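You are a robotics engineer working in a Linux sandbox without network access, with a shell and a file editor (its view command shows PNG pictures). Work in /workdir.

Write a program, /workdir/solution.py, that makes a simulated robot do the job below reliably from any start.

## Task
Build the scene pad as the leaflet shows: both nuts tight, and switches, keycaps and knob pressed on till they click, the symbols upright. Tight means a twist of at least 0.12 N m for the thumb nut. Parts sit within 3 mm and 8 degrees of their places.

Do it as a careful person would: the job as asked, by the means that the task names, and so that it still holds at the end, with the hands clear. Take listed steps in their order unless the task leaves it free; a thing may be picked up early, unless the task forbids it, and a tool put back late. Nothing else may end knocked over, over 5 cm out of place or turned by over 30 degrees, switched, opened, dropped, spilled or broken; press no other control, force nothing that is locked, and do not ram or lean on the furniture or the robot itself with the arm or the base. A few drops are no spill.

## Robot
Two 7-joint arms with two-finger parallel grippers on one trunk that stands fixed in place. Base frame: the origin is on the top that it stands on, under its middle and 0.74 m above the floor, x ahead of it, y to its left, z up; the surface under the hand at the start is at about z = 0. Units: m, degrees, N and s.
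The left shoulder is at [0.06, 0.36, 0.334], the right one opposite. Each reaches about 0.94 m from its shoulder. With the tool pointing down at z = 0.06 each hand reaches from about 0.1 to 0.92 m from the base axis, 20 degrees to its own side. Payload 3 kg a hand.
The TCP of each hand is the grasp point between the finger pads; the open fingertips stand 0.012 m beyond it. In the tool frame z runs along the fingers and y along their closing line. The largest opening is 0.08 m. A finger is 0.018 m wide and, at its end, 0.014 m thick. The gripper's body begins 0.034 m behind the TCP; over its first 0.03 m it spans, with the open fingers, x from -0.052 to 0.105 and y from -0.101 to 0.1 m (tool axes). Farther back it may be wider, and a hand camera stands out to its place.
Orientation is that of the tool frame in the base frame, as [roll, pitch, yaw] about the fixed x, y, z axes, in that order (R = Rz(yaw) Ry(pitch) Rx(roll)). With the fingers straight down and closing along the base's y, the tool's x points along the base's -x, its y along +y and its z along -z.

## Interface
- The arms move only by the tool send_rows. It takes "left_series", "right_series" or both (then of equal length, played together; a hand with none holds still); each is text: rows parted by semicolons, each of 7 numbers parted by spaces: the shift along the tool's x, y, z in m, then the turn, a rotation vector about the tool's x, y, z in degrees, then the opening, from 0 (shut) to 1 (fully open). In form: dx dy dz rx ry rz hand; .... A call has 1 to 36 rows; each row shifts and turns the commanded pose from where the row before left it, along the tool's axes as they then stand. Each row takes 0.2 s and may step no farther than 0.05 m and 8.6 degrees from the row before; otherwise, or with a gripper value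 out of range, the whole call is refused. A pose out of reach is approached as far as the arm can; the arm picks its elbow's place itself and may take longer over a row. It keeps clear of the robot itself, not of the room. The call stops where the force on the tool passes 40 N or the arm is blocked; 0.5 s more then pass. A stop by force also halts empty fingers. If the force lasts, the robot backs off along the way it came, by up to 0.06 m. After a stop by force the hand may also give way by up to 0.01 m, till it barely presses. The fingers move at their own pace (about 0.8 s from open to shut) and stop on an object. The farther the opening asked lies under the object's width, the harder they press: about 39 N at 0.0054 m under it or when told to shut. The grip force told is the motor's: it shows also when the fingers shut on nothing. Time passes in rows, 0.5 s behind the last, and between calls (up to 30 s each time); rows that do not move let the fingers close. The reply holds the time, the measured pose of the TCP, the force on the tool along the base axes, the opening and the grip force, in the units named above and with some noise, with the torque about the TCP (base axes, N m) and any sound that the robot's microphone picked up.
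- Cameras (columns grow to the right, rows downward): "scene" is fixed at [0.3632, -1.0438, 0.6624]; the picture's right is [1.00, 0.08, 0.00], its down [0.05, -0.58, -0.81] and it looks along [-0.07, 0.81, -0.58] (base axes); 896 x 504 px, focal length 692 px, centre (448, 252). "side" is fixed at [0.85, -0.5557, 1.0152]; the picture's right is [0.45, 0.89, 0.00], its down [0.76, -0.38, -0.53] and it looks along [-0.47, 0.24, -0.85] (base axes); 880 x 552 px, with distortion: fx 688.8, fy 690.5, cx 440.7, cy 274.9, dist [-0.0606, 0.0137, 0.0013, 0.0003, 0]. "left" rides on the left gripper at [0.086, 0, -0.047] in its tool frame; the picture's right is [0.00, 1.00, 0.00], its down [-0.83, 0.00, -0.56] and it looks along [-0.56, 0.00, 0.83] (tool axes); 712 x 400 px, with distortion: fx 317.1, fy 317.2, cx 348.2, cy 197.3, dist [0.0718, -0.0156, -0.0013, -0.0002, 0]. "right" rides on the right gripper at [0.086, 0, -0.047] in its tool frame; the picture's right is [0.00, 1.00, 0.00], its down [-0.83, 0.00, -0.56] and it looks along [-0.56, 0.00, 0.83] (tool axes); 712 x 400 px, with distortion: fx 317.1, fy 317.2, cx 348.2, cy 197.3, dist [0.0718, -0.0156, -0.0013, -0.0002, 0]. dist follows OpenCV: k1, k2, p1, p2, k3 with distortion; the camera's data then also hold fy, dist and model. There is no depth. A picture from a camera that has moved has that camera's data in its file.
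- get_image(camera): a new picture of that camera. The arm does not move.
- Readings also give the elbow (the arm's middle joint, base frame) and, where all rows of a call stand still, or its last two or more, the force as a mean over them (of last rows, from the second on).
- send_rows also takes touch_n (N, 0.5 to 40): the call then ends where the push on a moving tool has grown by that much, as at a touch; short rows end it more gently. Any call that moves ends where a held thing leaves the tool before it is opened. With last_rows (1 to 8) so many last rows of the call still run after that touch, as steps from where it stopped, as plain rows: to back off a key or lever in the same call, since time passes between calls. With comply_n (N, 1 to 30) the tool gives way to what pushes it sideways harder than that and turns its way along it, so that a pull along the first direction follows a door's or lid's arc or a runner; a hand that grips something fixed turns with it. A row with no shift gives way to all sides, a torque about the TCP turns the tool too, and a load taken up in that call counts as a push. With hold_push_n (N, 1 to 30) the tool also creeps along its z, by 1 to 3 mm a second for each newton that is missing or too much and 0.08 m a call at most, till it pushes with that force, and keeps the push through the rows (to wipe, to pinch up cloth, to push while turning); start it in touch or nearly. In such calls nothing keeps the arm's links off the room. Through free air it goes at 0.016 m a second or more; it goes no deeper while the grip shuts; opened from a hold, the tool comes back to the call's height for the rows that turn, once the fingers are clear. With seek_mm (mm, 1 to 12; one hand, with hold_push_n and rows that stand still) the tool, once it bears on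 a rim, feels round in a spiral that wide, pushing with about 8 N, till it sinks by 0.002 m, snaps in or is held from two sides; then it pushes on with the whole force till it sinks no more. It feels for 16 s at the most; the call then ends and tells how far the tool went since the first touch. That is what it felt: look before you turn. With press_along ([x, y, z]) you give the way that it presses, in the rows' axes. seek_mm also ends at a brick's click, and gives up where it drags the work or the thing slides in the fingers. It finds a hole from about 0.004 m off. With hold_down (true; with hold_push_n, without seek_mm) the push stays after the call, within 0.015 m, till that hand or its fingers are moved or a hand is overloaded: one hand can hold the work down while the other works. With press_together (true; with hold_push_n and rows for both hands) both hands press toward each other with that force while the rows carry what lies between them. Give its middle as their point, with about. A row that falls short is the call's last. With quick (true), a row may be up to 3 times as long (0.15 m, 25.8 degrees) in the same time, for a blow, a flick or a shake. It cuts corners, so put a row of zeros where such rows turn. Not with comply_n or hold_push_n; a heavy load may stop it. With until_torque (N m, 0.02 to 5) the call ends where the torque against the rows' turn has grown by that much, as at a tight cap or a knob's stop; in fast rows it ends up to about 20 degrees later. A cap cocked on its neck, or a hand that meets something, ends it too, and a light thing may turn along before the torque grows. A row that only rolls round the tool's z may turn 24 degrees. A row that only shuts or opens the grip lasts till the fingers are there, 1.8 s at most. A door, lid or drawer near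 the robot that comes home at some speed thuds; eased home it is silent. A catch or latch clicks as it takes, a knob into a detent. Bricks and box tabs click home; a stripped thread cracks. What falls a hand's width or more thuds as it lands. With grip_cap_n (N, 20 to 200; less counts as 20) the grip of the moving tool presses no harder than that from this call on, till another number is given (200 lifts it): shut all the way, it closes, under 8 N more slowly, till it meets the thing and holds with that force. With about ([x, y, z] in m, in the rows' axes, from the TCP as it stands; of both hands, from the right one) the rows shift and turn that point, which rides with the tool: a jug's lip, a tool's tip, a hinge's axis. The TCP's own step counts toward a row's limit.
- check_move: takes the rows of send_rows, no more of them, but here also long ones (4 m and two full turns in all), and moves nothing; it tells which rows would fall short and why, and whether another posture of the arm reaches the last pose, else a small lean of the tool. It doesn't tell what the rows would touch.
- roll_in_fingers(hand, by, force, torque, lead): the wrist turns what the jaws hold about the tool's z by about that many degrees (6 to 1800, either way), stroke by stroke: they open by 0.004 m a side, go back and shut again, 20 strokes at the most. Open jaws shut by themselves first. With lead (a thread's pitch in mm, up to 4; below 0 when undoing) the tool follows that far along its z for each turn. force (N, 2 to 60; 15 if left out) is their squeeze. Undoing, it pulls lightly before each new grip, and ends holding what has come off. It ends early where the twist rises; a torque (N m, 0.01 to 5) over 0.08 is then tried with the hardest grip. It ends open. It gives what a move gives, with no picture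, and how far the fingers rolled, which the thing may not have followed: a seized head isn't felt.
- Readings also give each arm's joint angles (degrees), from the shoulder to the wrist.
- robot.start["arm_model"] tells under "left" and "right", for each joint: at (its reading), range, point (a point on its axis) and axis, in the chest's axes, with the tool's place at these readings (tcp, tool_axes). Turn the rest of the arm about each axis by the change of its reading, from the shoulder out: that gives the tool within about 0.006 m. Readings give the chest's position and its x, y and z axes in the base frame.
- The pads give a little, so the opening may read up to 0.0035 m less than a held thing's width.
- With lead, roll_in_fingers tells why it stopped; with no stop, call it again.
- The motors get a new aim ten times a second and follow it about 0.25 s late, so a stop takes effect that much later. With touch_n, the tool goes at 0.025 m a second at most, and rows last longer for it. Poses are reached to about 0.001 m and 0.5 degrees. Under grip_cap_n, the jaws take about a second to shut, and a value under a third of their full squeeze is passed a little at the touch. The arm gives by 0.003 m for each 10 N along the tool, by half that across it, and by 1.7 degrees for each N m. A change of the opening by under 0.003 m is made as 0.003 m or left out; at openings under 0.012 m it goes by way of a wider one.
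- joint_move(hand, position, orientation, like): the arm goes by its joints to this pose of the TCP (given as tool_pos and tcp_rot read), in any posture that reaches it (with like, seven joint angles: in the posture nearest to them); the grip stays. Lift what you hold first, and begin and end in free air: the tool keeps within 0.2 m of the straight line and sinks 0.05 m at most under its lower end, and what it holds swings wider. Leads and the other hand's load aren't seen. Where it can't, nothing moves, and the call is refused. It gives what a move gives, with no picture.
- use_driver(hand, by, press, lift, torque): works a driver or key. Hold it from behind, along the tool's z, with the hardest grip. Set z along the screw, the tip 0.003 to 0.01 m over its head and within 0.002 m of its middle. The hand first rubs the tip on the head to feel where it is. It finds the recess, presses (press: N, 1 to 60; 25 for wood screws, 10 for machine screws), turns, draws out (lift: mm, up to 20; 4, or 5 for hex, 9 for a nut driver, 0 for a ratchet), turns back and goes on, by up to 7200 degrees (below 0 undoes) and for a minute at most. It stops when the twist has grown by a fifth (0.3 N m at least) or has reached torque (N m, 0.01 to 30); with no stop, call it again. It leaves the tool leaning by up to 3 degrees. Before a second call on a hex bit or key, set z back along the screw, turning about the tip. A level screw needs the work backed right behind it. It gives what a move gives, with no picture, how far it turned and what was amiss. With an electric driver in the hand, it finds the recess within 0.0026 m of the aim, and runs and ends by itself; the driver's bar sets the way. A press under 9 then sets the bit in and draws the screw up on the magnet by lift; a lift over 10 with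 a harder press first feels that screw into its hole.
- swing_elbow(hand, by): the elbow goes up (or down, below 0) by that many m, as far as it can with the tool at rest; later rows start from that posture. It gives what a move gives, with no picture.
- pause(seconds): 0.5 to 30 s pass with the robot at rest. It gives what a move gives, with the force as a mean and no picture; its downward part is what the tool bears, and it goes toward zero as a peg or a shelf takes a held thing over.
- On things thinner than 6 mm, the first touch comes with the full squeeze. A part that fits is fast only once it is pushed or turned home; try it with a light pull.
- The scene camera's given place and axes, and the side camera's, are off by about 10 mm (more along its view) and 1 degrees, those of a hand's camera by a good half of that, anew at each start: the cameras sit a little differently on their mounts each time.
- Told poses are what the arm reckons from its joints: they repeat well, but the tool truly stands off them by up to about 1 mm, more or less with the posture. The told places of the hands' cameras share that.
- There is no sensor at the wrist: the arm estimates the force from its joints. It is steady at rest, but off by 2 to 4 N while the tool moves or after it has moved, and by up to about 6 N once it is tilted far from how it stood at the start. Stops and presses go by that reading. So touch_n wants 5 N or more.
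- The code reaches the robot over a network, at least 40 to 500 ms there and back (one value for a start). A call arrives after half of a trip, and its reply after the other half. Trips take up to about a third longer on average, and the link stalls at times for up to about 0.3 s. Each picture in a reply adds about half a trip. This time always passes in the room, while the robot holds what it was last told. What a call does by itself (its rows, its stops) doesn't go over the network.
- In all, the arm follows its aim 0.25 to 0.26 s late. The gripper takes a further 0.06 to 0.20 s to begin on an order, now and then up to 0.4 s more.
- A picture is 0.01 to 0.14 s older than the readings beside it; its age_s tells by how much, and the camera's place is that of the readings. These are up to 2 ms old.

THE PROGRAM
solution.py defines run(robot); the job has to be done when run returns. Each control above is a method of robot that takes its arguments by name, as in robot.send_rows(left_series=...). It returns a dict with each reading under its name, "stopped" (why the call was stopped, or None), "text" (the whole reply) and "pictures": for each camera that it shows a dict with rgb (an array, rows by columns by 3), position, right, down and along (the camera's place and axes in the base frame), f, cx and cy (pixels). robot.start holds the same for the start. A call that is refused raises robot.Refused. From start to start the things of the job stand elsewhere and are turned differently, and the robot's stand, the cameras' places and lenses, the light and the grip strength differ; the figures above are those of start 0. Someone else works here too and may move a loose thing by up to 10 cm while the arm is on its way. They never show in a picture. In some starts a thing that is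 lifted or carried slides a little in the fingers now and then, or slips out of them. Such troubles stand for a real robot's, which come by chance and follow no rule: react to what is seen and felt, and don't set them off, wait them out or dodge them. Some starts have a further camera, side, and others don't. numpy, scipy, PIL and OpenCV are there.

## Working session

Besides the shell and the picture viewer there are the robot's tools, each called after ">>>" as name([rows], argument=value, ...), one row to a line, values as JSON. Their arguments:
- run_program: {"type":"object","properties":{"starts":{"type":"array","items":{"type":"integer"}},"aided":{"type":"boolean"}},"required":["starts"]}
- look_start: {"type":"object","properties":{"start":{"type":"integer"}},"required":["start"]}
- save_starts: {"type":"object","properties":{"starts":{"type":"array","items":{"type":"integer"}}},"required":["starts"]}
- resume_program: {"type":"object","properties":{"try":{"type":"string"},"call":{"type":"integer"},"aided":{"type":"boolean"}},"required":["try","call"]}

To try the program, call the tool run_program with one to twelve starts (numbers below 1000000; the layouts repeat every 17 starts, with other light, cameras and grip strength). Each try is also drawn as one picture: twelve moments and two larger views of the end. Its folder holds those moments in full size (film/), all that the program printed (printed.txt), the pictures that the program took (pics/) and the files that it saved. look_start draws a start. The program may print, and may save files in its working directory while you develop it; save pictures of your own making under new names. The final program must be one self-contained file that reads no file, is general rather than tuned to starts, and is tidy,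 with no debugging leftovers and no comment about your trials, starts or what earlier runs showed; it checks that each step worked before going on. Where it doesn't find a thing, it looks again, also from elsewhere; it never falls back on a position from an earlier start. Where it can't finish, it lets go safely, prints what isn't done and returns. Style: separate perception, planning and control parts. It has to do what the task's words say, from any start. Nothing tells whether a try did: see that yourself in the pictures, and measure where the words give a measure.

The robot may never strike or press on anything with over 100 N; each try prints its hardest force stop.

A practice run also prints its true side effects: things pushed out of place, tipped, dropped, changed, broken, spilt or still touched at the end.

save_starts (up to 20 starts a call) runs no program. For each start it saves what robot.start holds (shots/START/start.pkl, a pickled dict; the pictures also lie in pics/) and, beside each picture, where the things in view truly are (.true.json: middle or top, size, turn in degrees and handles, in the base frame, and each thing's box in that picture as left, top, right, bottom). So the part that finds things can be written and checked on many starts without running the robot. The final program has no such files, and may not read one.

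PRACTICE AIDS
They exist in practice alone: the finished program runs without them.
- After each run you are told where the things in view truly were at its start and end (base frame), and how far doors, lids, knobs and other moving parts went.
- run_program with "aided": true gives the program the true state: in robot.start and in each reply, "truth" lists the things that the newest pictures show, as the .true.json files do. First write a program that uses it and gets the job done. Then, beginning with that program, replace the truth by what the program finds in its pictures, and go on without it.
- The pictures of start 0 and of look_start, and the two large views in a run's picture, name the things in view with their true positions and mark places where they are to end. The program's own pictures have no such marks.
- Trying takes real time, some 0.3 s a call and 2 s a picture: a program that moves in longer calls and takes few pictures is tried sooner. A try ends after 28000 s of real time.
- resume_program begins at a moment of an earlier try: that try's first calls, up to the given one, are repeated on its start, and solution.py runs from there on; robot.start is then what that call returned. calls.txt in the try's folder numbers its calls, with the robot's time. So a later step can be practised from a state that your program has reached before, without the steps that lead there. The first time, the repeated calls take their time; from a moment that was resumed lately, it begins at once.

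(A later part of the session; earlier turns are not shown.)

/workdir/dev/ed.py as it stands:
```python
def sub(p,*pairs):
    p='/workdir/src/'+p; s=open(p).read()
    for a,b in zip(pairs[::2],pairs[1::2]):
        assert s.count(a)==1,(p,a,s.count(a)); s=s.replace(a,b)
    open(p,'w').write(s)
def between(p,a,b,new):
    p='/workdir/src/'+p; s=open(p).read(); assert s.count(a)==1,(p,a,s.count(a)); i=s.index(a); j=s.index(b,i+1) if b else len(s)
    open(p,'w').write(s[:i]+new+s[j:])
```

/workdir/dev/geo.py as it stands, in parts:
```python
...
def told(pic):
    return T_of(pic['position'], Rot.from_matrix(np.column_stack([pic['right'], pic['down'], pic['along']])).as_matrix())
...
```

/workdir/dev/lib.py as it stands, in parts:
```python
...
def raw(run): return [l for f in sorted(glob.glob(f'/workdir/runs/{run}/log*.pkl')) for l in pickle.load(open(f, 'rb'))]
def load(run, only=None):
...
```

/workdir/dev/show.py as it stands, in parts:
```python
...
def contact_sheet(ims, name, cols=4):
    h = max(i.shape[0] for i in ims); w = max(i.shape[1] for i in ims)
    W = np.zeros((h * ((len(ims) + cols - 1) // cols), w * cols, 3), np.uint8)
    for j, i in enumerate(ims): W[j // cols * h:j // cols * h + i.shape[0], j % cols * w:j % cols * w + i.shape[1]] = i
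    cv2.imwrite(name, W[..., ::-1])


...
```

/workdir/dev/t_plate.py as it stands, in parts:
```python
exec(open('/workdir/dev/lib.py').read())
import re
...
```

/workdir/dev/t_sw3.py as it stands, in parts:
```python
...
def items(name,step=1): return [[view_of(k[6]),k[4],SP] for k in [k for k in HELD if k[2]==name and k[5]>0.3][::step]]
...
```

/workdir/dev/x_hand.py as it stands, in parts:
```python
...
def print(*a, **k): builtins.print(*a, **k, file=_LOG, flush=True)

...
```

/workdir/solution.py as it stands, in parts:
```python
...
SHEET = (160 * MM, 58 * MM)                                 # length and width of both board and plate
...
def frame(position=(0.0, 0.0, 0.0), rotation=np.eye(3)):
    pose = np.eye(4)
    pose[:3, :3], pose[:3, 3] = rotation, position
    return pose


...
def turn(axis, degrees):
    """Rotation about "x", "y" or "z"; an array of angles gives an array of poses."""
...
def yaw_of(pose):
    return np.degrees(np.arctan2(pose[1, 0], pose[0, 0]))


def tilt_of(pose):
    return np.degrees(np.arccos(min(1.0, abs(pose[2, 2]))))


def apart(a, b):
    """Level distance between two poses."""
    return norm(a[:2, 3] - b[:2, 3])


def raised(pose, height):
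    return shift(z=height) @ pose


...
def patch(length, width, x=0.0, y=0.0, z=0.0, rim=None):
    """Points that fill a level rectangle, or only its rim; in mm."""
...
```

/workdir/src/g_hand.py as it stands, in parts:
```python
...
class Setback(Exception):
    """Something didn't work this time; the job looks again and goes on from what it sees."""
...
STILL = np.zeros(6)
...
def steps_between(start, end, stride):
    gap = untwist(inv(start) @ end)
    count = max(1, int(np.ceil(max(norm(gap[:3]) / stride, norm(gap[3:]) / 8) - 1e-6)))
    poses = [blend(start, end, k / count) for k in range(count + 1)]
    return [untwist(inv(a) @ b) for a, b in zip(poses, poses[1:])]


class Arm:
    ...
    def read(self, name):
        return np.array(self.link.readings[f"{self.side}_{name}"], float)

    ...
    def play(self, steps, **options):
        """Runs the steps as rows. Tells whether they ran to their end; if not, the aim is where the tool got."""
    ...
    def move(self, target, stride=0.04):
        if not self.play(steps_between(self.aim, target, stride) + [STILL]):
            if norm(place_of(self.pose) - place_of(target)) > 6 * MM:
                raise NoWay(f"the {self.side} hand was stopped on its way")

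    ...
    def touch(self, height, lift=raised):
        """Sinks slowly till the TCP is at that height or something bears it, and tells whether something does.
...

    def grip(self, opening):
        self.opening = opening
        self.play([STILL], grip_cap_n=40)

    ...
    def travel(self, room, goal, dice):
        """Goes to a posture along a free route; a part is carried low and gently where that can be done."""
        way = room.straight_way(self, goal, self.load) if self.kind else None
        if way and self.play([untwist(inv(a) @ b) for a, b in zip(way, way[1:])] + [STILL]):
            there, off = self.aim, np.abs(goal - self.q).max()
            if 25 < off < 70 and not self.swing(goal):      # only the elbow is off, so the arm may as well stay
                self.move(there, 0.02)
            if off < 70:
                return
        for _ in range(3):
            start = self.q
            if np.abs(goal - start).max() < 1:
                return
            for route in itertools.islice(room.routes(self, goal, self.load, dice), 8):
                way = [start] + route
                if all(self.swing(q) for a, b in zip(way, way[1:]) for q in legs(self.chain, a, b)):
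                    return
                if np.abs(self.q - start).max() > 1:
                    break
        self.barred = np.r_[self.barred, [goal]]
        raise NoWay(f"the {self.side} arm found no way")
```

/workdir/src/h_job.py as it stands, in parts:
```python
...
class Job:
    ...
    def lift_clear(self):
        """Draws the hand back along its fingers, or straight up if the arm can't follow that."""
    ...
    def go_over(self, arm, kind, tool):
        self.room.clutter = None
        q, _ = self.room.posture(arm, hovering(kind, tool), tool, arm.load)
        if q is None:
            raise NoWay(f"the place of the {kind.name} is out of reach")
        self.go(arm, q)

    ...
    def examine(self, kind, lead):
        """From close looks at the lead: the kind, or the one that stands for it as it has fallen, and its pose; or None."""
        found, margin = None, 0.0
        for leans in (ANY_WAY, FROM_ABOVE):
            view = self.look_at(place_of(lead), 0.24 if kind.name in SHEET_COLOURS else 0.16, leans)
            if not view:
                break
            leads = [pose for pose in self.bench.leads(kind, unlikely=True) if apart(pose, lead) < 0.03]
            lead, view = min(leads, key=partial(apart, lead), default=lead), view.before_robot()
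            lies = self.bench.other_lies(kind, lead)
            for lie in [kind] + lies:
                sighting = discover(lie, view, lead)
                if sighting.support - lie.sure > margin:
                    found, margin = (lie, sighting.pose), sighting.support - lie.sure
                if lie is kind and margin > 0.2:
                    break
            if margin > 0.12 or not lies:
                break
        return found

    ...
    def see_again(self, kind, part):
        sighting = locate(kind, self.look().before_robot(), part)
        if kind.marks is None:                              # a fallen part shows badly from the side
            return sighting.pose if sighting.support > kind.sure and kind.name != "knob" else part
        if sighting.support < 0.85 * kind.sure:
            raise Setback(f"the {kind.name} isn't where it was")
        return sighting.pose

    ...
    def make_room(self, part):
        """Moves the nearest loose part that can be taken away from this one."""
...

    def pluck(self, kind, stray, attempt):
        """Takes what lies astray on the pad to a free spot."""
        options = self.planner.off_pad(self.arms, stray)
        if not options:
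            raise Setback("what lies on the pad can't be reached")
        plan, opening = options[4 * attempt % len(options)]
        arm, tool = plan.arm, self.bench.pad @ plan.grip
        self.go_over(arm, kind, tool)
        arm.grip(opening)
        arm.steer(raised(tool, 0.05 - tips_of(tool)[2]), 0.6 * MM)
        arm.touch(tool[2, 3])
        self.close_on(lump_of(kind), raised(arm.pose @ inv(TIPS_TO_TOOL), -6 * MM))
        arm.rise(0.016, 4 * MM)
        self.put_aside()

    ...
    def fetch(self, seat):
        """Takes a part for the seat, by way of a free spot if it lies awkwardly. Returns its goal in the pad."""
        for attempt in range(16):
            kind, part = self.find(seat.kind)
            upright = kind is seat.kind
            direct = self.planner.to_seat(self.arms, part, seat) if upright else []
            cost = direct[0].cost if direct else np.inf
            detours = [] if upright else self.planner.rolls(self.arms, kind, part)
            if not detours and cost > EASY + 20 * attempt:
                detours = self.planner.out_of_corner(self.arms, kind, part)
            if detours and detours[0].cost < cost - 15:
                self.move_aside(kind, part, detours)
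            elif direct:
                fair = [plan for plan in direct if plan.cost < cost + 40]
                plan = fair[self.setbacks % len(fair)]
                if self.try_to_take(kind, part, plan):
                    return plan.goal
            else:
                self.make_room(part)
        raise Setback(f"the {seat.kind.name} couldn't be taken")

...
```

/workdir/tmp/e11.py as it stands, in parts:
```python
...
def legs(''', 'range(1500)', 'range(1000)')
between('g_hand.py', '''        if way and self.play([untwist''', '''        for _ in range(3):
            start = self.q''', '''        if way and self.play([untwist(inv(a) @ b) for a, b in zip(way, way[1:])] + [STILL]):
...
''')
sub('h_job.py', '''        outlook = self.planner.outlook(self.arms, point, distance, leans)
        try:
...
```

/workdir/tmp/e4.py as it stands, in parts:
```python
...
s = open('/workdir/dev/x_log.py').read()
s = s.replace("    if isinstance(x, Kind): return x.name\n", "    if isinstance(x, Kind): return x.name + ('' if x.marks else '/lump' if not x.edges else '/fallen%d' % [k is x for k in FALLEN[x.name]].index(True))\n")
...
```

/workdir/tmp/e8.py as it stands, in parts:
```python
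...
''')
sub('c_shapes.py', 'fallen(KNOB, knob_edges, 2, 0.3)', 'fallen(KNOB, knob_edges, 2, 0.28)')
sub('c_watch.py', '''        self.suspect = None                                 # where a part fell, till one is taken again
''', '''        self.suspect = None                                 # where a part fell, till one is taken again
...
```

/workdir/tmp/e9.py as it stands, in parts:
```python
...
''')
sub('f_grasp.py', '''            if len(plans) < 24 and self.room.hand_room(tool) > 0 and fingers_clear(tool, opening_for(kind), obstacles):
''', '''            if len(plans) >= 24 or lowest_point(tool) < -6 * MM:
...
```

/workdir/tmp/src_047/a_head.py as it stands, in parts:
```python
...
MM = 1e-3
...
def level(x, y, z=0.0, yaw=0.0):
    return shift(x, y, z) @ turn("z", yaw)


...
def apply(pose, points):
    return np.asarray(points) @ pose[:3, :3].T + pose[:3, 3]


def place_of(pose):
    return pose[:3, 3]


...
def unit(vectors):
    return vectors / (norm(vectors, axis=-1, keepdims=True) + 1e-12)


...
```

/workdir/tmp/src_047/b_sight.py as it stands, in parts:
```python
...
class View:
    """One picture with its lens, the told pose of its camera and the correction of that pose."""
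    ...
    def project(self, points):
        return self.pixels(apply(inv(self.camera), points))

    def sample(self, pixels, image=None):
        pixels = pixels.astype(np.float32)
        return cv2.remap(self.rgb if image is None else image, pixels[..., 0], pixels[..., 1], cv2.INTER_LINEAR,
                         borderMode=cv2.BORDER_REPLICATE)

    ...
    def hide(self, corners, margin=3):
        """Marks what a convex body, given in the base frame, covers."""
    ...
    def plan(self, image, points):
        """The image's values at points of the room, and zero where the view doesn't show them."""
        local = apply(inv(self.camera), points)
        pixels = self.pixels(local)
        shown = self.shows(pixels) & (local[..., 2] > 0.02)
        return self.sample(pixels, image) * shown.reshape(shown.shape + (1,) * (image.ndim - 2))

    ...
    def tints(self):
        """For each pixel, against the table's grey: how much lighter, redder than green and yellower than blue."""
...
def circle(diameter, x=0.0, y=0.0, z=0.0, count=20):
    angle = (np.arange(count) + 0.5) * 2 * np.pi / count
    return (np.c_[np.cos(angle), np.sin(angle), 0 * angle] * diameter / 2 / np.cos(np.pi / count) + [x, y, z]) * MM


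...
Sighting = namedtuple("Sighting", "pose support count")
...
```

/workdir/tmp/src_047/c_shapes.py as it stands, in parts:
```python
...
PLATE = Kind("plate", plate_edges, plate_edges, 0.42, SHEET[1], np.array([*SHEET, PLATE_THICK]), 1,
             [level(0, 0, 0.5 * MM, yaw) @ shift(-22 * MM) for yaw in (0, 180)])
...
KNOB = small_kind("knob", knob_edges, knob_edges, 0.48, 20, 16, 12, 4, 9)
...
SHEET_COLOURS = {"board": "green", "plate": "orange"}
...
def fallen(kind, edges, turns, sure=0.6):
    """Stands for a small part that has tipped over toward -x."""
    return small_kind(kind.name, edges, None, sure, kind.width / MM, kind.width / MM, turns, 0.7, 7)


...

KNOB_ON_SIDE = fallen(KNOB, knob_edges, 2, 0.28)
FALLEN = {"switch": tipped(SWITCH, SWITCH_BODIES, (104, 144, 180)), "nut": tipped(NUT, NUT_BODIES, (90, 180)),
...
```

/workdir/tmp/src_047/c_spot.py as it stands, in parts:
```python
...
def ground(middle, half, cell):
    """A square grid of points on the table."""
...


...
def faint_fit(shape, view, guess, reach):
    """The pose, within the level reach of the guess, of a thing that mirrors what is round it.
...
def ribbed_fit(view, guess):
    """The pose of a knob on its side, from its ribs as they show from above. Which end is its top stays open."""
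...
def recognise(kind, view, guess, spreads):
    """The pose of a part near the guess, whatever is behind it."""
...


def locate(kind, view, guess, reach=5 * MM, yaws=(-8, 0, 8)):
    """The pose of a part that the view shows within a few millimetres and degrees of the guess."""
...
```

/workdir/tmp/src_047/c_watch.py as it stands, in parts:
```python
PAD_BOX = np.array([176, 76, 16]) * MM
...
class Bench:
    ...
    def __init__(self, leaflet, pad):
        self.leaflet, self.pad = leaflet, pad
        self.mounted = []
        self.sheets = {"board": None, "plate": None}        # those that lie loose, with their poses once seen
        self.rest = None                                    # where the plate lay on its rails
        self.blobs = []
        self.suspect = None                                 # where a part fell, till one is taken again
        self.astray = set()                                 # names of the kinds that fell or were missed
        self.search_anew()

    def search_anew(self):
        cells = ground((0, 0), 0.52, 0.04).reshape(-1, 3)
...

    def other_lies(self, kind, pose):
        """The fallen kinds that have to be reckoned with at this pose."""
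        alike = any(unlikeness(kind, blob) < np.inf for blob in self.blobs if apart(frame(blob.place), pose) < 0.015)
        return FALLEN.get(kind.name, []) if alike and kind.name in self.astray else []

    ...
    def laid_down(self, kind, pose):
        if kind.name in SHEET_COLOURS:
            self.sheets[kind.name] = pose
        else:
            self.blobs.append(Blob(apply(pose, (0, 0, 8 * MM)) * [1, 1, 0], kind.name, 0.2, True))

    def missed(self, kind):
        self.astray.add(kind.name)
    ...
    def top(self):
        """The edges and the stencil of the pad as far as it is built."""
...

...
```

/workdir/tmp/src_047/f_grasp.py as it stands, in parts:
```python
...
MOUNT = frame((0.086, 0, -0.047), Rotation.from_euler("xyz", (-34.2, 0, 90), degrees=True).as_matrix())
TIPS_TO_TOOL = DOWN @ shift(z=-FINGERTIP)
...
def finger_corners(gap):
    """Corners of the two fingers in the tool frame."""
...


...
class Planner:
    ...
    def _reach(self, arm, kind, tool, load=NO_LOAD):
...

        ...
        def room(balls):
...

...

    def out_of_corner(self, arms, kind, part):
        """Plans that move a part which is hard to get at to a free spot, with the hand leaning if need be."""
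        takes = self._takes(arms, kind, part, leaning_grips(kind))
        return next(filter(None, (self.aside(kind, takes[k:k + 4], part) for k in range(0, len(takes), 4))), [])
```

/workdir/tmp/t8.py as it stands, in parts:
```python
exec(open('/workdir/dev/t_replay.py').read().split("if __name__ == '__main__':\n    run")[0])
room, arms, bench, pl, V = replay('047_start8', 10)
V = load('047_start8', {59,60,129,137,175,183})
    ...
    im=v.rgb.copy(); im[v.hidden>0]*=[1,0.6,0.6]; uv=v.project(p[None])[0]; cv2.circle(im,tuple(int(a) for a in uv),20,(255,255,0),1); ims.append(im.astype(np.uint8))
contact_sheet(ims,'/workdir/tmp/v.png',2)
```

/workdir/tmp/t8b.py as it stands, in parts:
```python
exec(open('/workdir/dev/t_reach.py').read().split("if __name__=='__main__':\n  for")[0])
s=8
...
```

```bash
cd /workdir && cat > tmp/t9.py <<'E'
exec(open('/workdir/dev/lib.py').read())
ims=[]
for run,ns in (('047_start6',(179,187,192)),('047_start10',(106,114,125)),('047_start8',(259,260,262))):
    V=load(run,set(ns))
    for n in ns:
        v=V[n]; T=[t for t in (v.info.get('truth') or []) if 'knob' in t['name']]
        print(run,n,[(t['centre'],t['tilt'],t['yaw']) for t in T])
        im=v.rgb.astype(np.uint8)[:, 120:600].copy(); cv2.putText(im,f'{run} {n}',(5,20),0,0.6,(255,255,0),2); ims.append(im)
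contact_sheet(ims,'/workdir/tmp/v.png',3)
E
python tmp/t9.py
```

```text
047_start6 179 []
047_start6 187 []
047_start6 192 []
047_start10 106 []
047_start10 114 []
047_start10 125 []
047_start8 259 []
047_start8 260 []
047_start8 262 []
```

View /workdir/tmp/v.png

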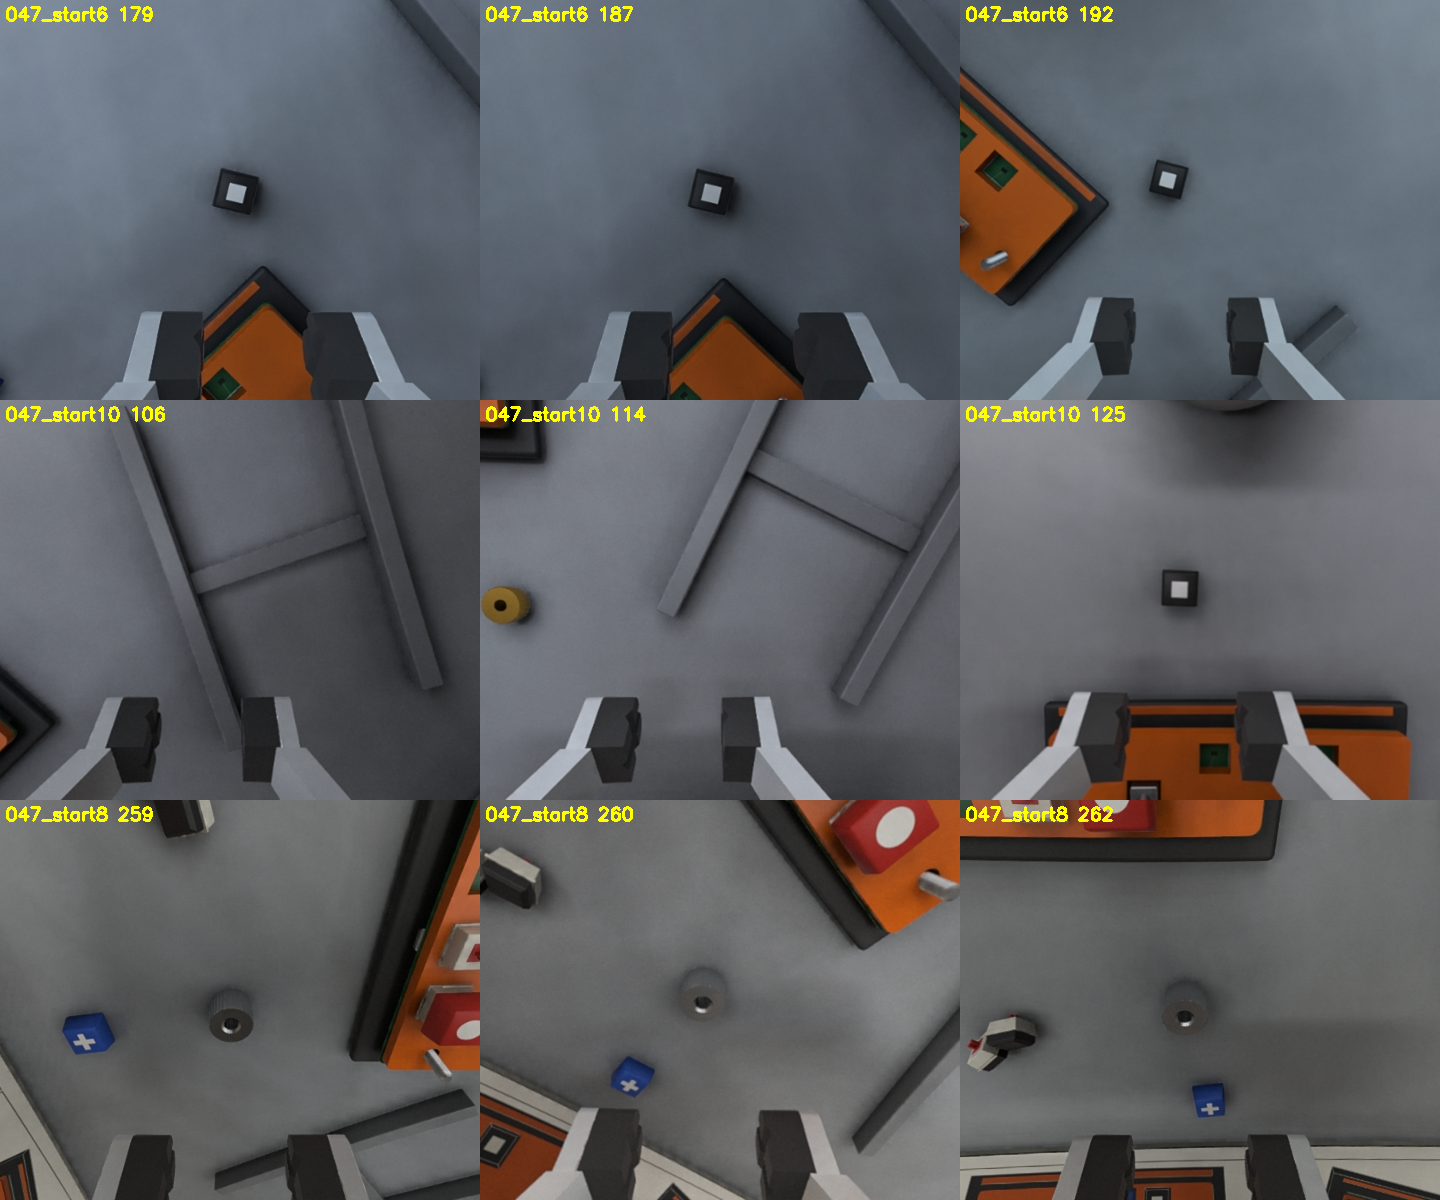

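```bash
cd /workdir && cat > dev/t_knob6.py <<'E'
exec(open('/workdir/dev/lib.py').read())
import re, os
D=[]
for d in sorted(glob.glob('/workdir/runs/04[1-7]_start*')):
    run=os.path.basename(d)
    if not os.path.exists(d+'/log.txt'): continue
    log=open(d+'/log.txt').read()
    found={}
    for m in re.finditer(r'discover knob\S* (\d+) \[.*?\] \S+ from \[(\S+) (\S+) ',log): found[int(m[1])]=(float(m[2])/1e3,float(m[3])/1e3)
    if not found: continue
    V=load(run,set(found))
    for n,(x,y) in found.items():
        v=V[n]; l=v.info; D.append(dict(run=run,n=n,lead=level(x,y),pic=l['pic'],fix=l['fix'],gap=l['gap']))
pickle.dump(D,open('/workdir/tmp/knobs.pkl','wb')); print(len(D))
E
python dev/t_knob6.py && cat > dev/t_knob7.py <<'E'
exec(open('/workdir/dev/lib.py').read())
D=pickle.load(open('/workdir/tmp/knobs.pkl','rb'))
def view_of(d):
    pic=dict(d['pic']); pic['rgb']=cv2.imdecode(pic['rgb'],1); v=View(pic,d['fix']); v.tool=v.told@inv(MOUNT)
    for f in finger_corners(d['gap']): v.hide(apply(v.tool,f))
    return v
def crop(v,p,text,size=0.016):
    p=np.r_[p[:2],0.012][None]; uv=v.project(p)[0]; r=int(size*317/apply(inv(v.camera),p)[0,2])
    im=cv2.resize(cv2.getRectSubPix(v.rgb.astype(np.uint8),(2*r,2*r),tuple(map(float,uv))),(110,110),interpolation=cv2.INTER_CUBIC)
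    cv2.putText(im,text,(2,10),0,0.35,(255,255,0),1); return im
if __name__=='__main__':
    out=[]
    for k,d in enumerate(D):
        v=view_of(d); s=faint_fit(knob_edges,v,d['lead'],15*MM); r=ribbed_fit(v,d['lead']); d['faint']=s; d['ribs']=r
        if s.support>0.4 and r.support<0.28:
            L=v.tints[...,0]; disc=np.concatenate([circle(x,z=16,count=12) for x in (1,2.5,4,5.5)]); ring=np.concatenate([circle(x,z=16,count=36) for x in (10,12.5,15)])
            a,b=(v.plan(L,apply(s.pose,p)[None])[0] for p in (disc,ring))
            f=np.median(b)-np.percentile(a,15); out.append((f,crop(v,place_of(s.pose),'%d %.2f %.2f %.2f'%(k,f,b.std(),s.support))))
    pickle.dump(D,open('/workdir/tmp/knobs.pkl','wb'))
    out.sort(key=lambda o:o[0]); print(len(out)); contact_sheet([o[1] for o in out],'/workdir/tmp/v.png',13)
E
python dev/t_knob7.py
```

```text
Traceback (most recent call last):
  File "/workdir/dev/t_knob6.py", line 13, in <module>
    v=V[n]; l=v.info; D.append(dict(run=run,n=n,lead=level(x,y),pic=l['pic'],fix=l['fix'],gap=l['gap']))
      ~^^^
IndexError: list index out of range
python3.13: can't open file '/workdir/dev/t_knob7.py': [Errno 2] No such file or directory
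```

View /workdir/tmp/v.png

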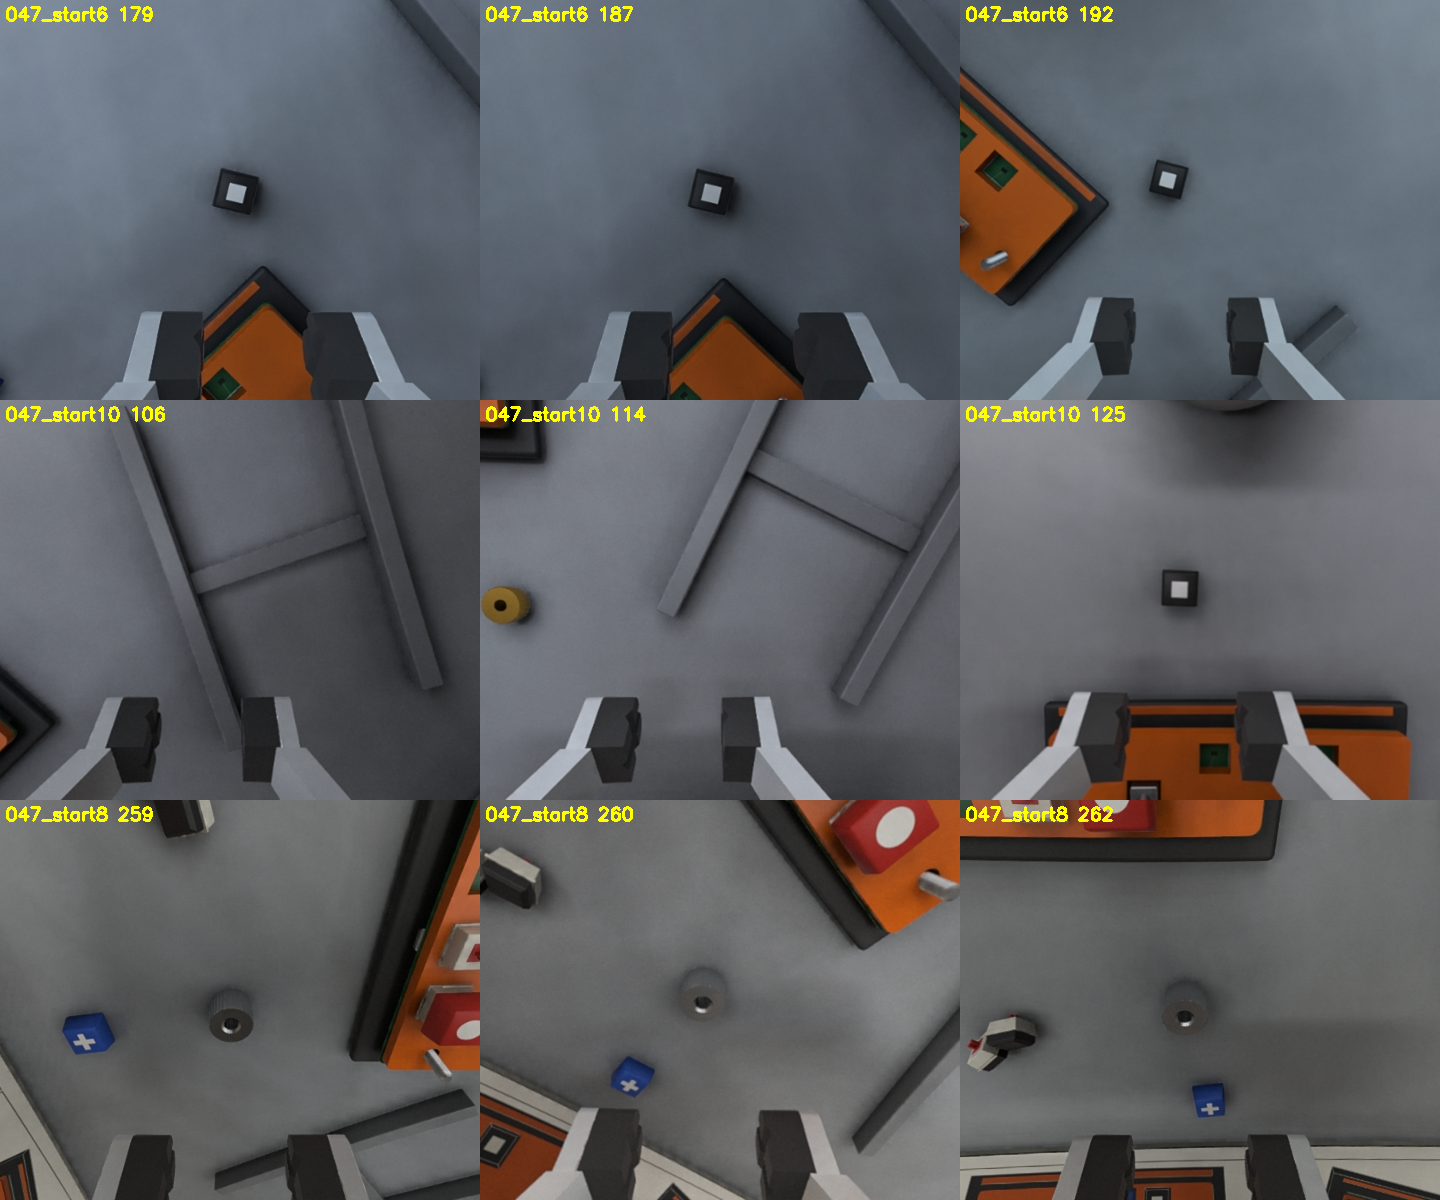

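```bash
cd /workdir && cat > dev/t_knob6.py <<'E'
exec(open('/workdir/dev/lib.py').read())
import re, os
D=[]
for d in sorted(glob.glob('/workdir/runs/04[1-7]_start*')):
    run=os.path.basename(d)
    if not os.path.exists(d+'/log.txt'): continue
    log=open(d+'/log.txt').read()
    found={}
    for m in re.finditer(r'discover knob\S* (\d+) \[.*?\] \S+ from \[(\S+) (\S+) ',log): found[int(m[1])]=(float(m[2])/1e3,float(m[3])/1e3)
    for m in re.finditer(r'> take \(knob, \[(\S+) (\S+) ',log):
        for n in re.findall(r'picture (\d+)',log[m.end():m.end()+2500].split('touch')[0].split('SETBACK')[0])[:2]: found[int(n)]=(float(m[1])/1e3,float(m[2])/1e3)
    if not found: continue
    V=raw(run)
    for n,(x,y) in found.items():
        if n<len(V): l=V[n]; D.append(dict(run=run,n=n,lead=level(x,y),pic=l['pic'],fix=l['fix'],gap=l['gap']))
pickle.dump(D,open('/workdir/tmp/knobs.pkl','wb')); print(len(D))
E
cat > dev/t_knob7.py <<'E'
exec(open('/workdir/dev/lib.py').read())
D=pickle.load(open('/workdir/tmp/knobs.pkl','rb'))
def view_of(d):
    pic=dict(d['pic']); pic['rgb']=cv2.imdecode(pic['rgb'],1); v=View(pic,d['fix']); v.tool=v.told@inv(MOUNT)
    for f in finger_corners(d['gap']): v.hide(apply(v.tool,f))
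    return v
def crop(v,p,text,size=0.016):
    p=np.r_[p[:2],0.012][None]; uv=v.project(p)[0]; r=int(size*317/apply(inv(v.camera),p)[0,2])
    im=cv2.resize(cv2.getRectSubPix(v.rgb.astype(np.uint8),(2*r,2*r),tuple(map(float,uv))),(100,100),interpolation=cv2.INTER_CUBIC)
    cv2.putText(im,text,(1,9),0,0.32,(255,255,0),1); return im
if __name__=='__main__':
    out=[]
    for k,d in enumerate(D):
        v=view_of(d); s=faint_fit(knob_edges,v,d['lead'],15*MM); r=ribbed_fit(v,d['lead']); d['faint']=tuple(s); d['ribs']=tuple(r)
        if s.support>0.42 and r.support<0.28:
            L=v.tints[...,0]; disc=np.concatenate([circle(x,z=16,count=12) for x in (1,2.5,4,5.5)]); ring=np.concatenate([circle(x,z=16,count=36) for x in (10,12.5,15)])
            a,b=(v.plan(L,apply(s.pose,p)[None])[0] for p in (disc,ring))
            f=np.median(b)-np.percentile(a,15); out.append((f,crop(v,place_of(s.pose),'%d %.2f %.2f %.2f'%(k,f,b.std(),s.support))))
    pickle.dump(D,open('/workdir/tmp/knobs.pkl','wb'))
    out.sort(key=lambda o:o[0]); print(len(out)); contact_sheet([o[1] for o in out],'/workdir/tmp/v.png',15)
E
python dev/t_knob6.py && python dev/t_knob7.py
```

```text
301
208
```

View /workdir/tmp/v.png

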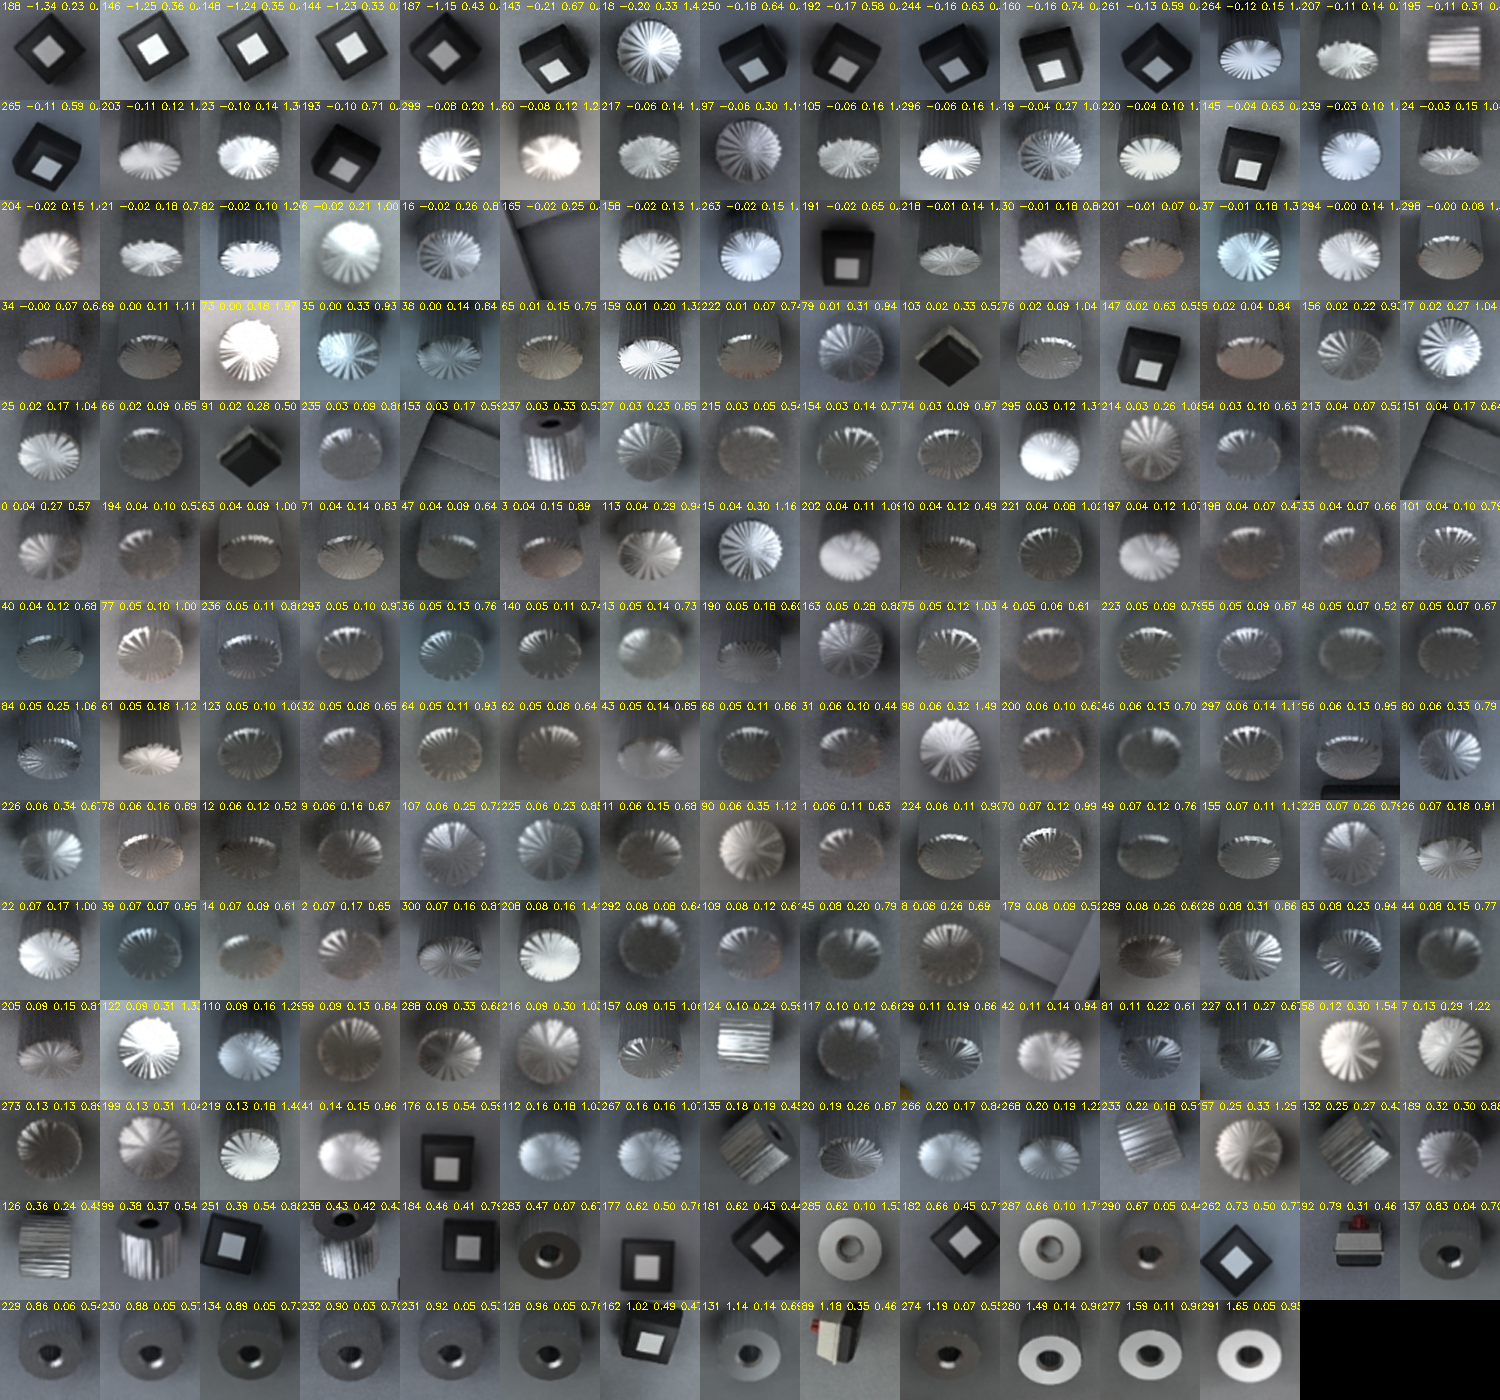

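```bash
cd /workdir && cat > tmp/e12.py <<'E'
exec(open('/workdir/dev/ed.py').read())
between('c_spot.py', 'def ribbed_fit(', 'def recognise(', '''def ribbed_fit(view, guess):
    """The pose of a knob on its side, from its ribs as they show from above. Which end is its top stays open."""
    cell = 0.3 * MM
    grid = ground(place_of(guess), 0.048, cell) + (0, 0, 0.016)
    fine, coarse = (cv2.GaussianBlur(view.tints[..., 0], (0, 0), blur) for blur in (0.5, 1.5))
    down, across = np.gradient(view.plan(fine - coarse, grid))
    grain = (across + 1j * down) ** 2
    grain = gaussian_filter(grain / (np.abs(grain) + 0.016 ** 2), 17)
    strength = np.abs(grain)
    axis = np.exp(1j * (np.angle(grain) + np.pi) / 2)
    pixels = np.stack(np.meshgrid(*(np.arange(len(grid)),) * 2), -1)
    beyond = [view.sample(pixels + way * np.dstack([axis.real, axis.imag]) / cell, strength) for way in (-0.021, 0.021)]
    ribs = (strength - np.maximum(*beyond)) * (norm(grid - place_of(guess), axis=2) < 0.032)    # a long edge runs on
    peak = np.unravel_index(ribs.argmax(), ribs.shape)
    weights = np.maximum(strength - 0.5 * strength[peak], 0) * (norm(grid - grid[peak], axis=2) < 0.016) + 1e-9
    middle = np.average(grid.reshape(-1, 3), 0, weights.ravel())
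    from_above = unit(place_of(view.camera) - middle)[2] > 0.92
    return Sighting(level(*middle[:2], 0, np.angle(axis[peak], deg=True)), 2 * ribs[peak] * from_above, 0)


def locate_knob(kind, view, guess, reach):
    """The knob's outline says little about how it lies: on its side it shows its ribs, and upside down its dark hole."""
    ribs = ribbed_fit(view, guess)
    if kind is KNOB_ON_SIDE:
        return ribs
    pose, support, count = faint_fit(kind.edges, view, guess, reach)
    middle, ring = (view.plan(view.tints[..., 0], apply(pose, [circle(diameter, z=16) for diameter in diameters]))
                    for diameters in ((1, 2.5, 4, 5.5), (10, 12.5, 15)))
    suits = ribs.support < KNOB_ON_SIDE.sure and (np.percentile(middle, 15) > np.median(ring) - 0.4) == (kind is KNOB)
    return Sighting(pose, support * suits, count)


''')
E
python tmp/e12.py && cat > dev/t_knob8.py <<'E'
exec(open('/workdir/dev/t_knob7.py').read().split("if __name__")[0])
out=[]
for k,d in enumerate(D):
    v=view_of(d); r=ribbed_fit(v,d['lead'])
    if r.support>0.2 or d['ribs'][1]>0.25:
        im=crop(v,place_of(r.pose),'%d %.2f was %.2f'%(k,r.support,2*d['ribs'][1]),0.02); out.append((r.support,im))
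out.sort(key=lambda o:o[0]); print(len(out)); contact_sheet([o[1] for o in out],'/workdir/tmp/v.png',15)
E
python dev/t_knob8.py
```

```text
43
```

View /workdir/tmp/v.png

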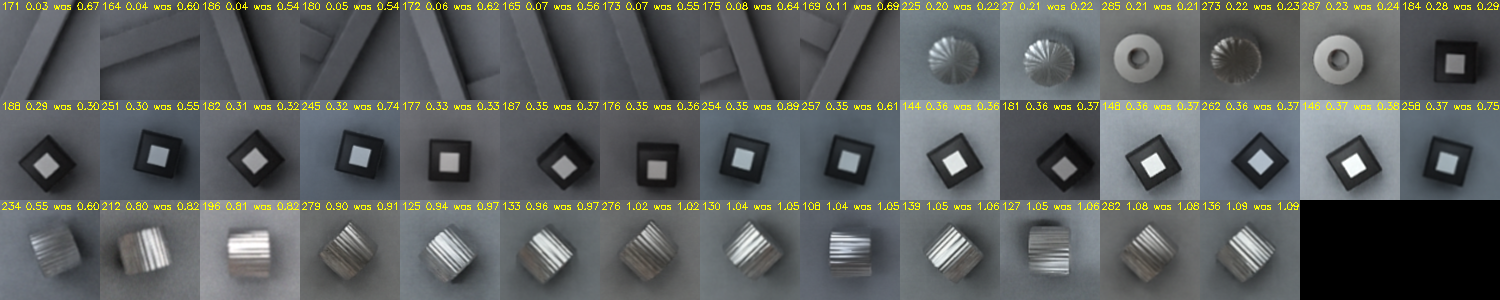

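```bash
cd /workdir && cat > tmp/e13.py <<'E'
exec(open('/workdir/dev/ed.py').read())
sub('c_shapes.py', 'KNOB_ON_SIDE = fallen(KNOB, knob_edges, 2, 0.28)', 'KNOB_ON_SIDE = fallen(KNOB, knob_edges, 1, 0.42)')
sub('c_watch.py',
'''        self.astray = set()                                 # names of the kinds that fell or were missed
''', '''        self.astray = set()                                 # names of the kinds that fell or were missed
        self.letdowns = []                                  # poses at which a part was expected but wasn't there
        self.underside = np.zeros(3)                        # which way it faces, if the last part was laid on its side
''',
'''    def other_lies(self''', '''    def false_leads(self):
        return [a for a, b in itertools.combinations(self.letdowns, 2) if apart(a, b) < 0.012]

    def as_laid(self, kind, pose):
        """A knob on its side looks the same from both ends, but its underside faces the way it was laid."""
        return pose @ turn("z", 180 * (kind is KNOB_ON_SIDE and pose[:3, 0] @ self.underside < 0))

    def at_pad(self, sheet):
        """Whether a sheet at this pose leaves no room for a finger between itself and the pad."""
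        rim = apply(inv(self.pad) @ sheet, patch(*np.divide(SHEET, MM), rim=1))
        return (np.abs(rim[:, :2]) < PAD_BOX[:2] / 2 + 0.026).all(1).any()

    def other_lies(self''',
'''        self.suspect = None
        if kind is PLATE''', '''        self.suspect, self.letdowns = None, []
        if kind is PLATE''',
'''kind.name, 0.2, True))
''', '''kind.name, 0.2, True))
            self.underside = pose[:3, 2 if tilt_of(pose) > 45 else 0]
''')
sub('f_grasp.py', '''    def out_of_corner(self''', '''    def drag(self, arms, kind, part):
        """The arm, the pose with its shut fingers on a sheet that lies against the pad, and the pose to draw it to."""
        outward = np.sign(part[:3, 1] @ (place_of(part) - place_of(self.bench.pad)))
        tips, way = apply(part, (0, 0.014 * outward, kind.size[2])), 0.035 * outward * unit(part[:3, 1] * (1, 1, 0))
        self.room.clutter = None
        tools = [level(*tips, yaw_of(part) + yaw) @ TIPS_TO_TOOL for yaw in (90, -90, 0, 180)]
        arm, tool = min(itertools.product(arms, tools), key=lambda pair: self._reach(pair[0], kind, pair[1]))
        return arm, tool, frame(way) @ tool

    def out_of_corner(self''')
sub('h_job.py',
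'''found, margin = (lie, sighting.pose), sighting''', '''found, margin = (lie, self.bench.as_laid(lie, sighting.pose)), sighting''',
'''        for _ in range(3):
            doubted = []
            while True:''', '''        for doubted in (self.bench.false_leads(), [], []):
            while True:''',
'''            raise Setback(f"the {kind.name} isn't where it was")''', '''            self.bench.letdowns.append(part)
            raise Setback(f"the {kind.name} isn't where it was")''',
'''    def pluck(self''', '''    def drag_off(self, kind, part):
        """Draws a sheet away from the pad, with the shut fingers on its top."""
        arm, start, end = self.planner.drag(self.arms, kind, part)
        self.go_over(arm, kind, start)
        arm.grip(0)
        arm.move(raised(start, 0.02), 0.02)
        if arm.touch(start[2, 3] - 8 * MM):
            arm.wipe(inv(start) @ end, 8)
            self.bench.laid_down(kind, end @ inv(start) @ part)
        self.lift_clear()
        arm.grip(0.04)

    def pluck(self''',
'''            else:
                self.make_room(part)''', '''            elif kind.name in SHEET_COLOURS and self.bench.at_pad(part):
                self.drag_off(kind, part)
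            else:
                self.make_room(part)''')
sub('g_hand.py', '''    def grip(self, opening):''', '''    def wipe(self, step, force):
        """After a touch, makes the step while the fingers keep pushing with that force."""
        self.play([STILL] * 4 + steps_between(np.eye(4), step, 3 * MM) + [STILL], hold_push_n=force)
        self.aim = self.pose

    def grip(self, opening):''')
E
python tmp/e13.py && python build.py && python -c "
import ast;ast.parse(open('solution.py').read())" && python -m pyflakes solution.py 2>&1 | head; cat build.py; cat dev/q3.py
```

```text
2442 lines
python3.13: No module named pyflakes
import glob, sys
files = sorted(glob.glob('/workdir/src/*.py')) + ['/workdir/dev/' + a for a in sys.argv[1:]]
text = ''.join(open(f).read() for f in files)
compile(text, 'solution.py', 'exec')
open('/workdir/solution.py', 'w').write(text)
print(len(text.splitlines()), 'lines')

for _n in 'try_to_take move_aside make_room'.split(): _wrap(Job, _n)
def _build(self):
    self.get_bearings()
    for arm in self.room.arms:
        with suppress(Setback): self.persist(self.calibrate, arm, tries=3)
    for seat in SEATS:
        if seat.label.endswith('cap') and not any(s.label == seat.label[:-3] + 'switch' for s in self.bench.mounted): continue
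        try: self.persist(self.mount, seat, tries=3)
        except Setback:
            print('FAILED', seat.label)
            if seat.label in ('board', 'plate'): raise
            with suppress(Setback): self.recover()
Job.build = _build
```

```bash
cd /workdir && cat > dev/t_knob9.py <<'E'
exec(open('/workdir/dev/t_knob7.py').read().split("if __name__")[0])
import re
out=[]; n=0
for k,d in enumerate(D):
    log=open(f"/workdir/runs/{d['run']}/log.txt").read()
    if re.search(r'discover knob\S* %d '%d['n'],log): continue
    v=view_of(d); s=locate(KNOB,v,d['lead']); n+=1
    if s.support<0.56:
        out.append((s.support,crop(v,place_of(s.pose),'%s/%d %.2f %.1f'%(d['run'][1:3]+'_'+d['run'][9:],d['n'],s.support,1e3*apart(s.pose,d['lead'])),0.02)))
out.sort(key=lambda o:o[0]); print(n,len(out)); contact_sheet([cv2.resize(o[1],(150,150)) for o in out],'/workdir/tmp/v.png',10)
E
python dev/t_knob9.py
```

```text
102 16
```

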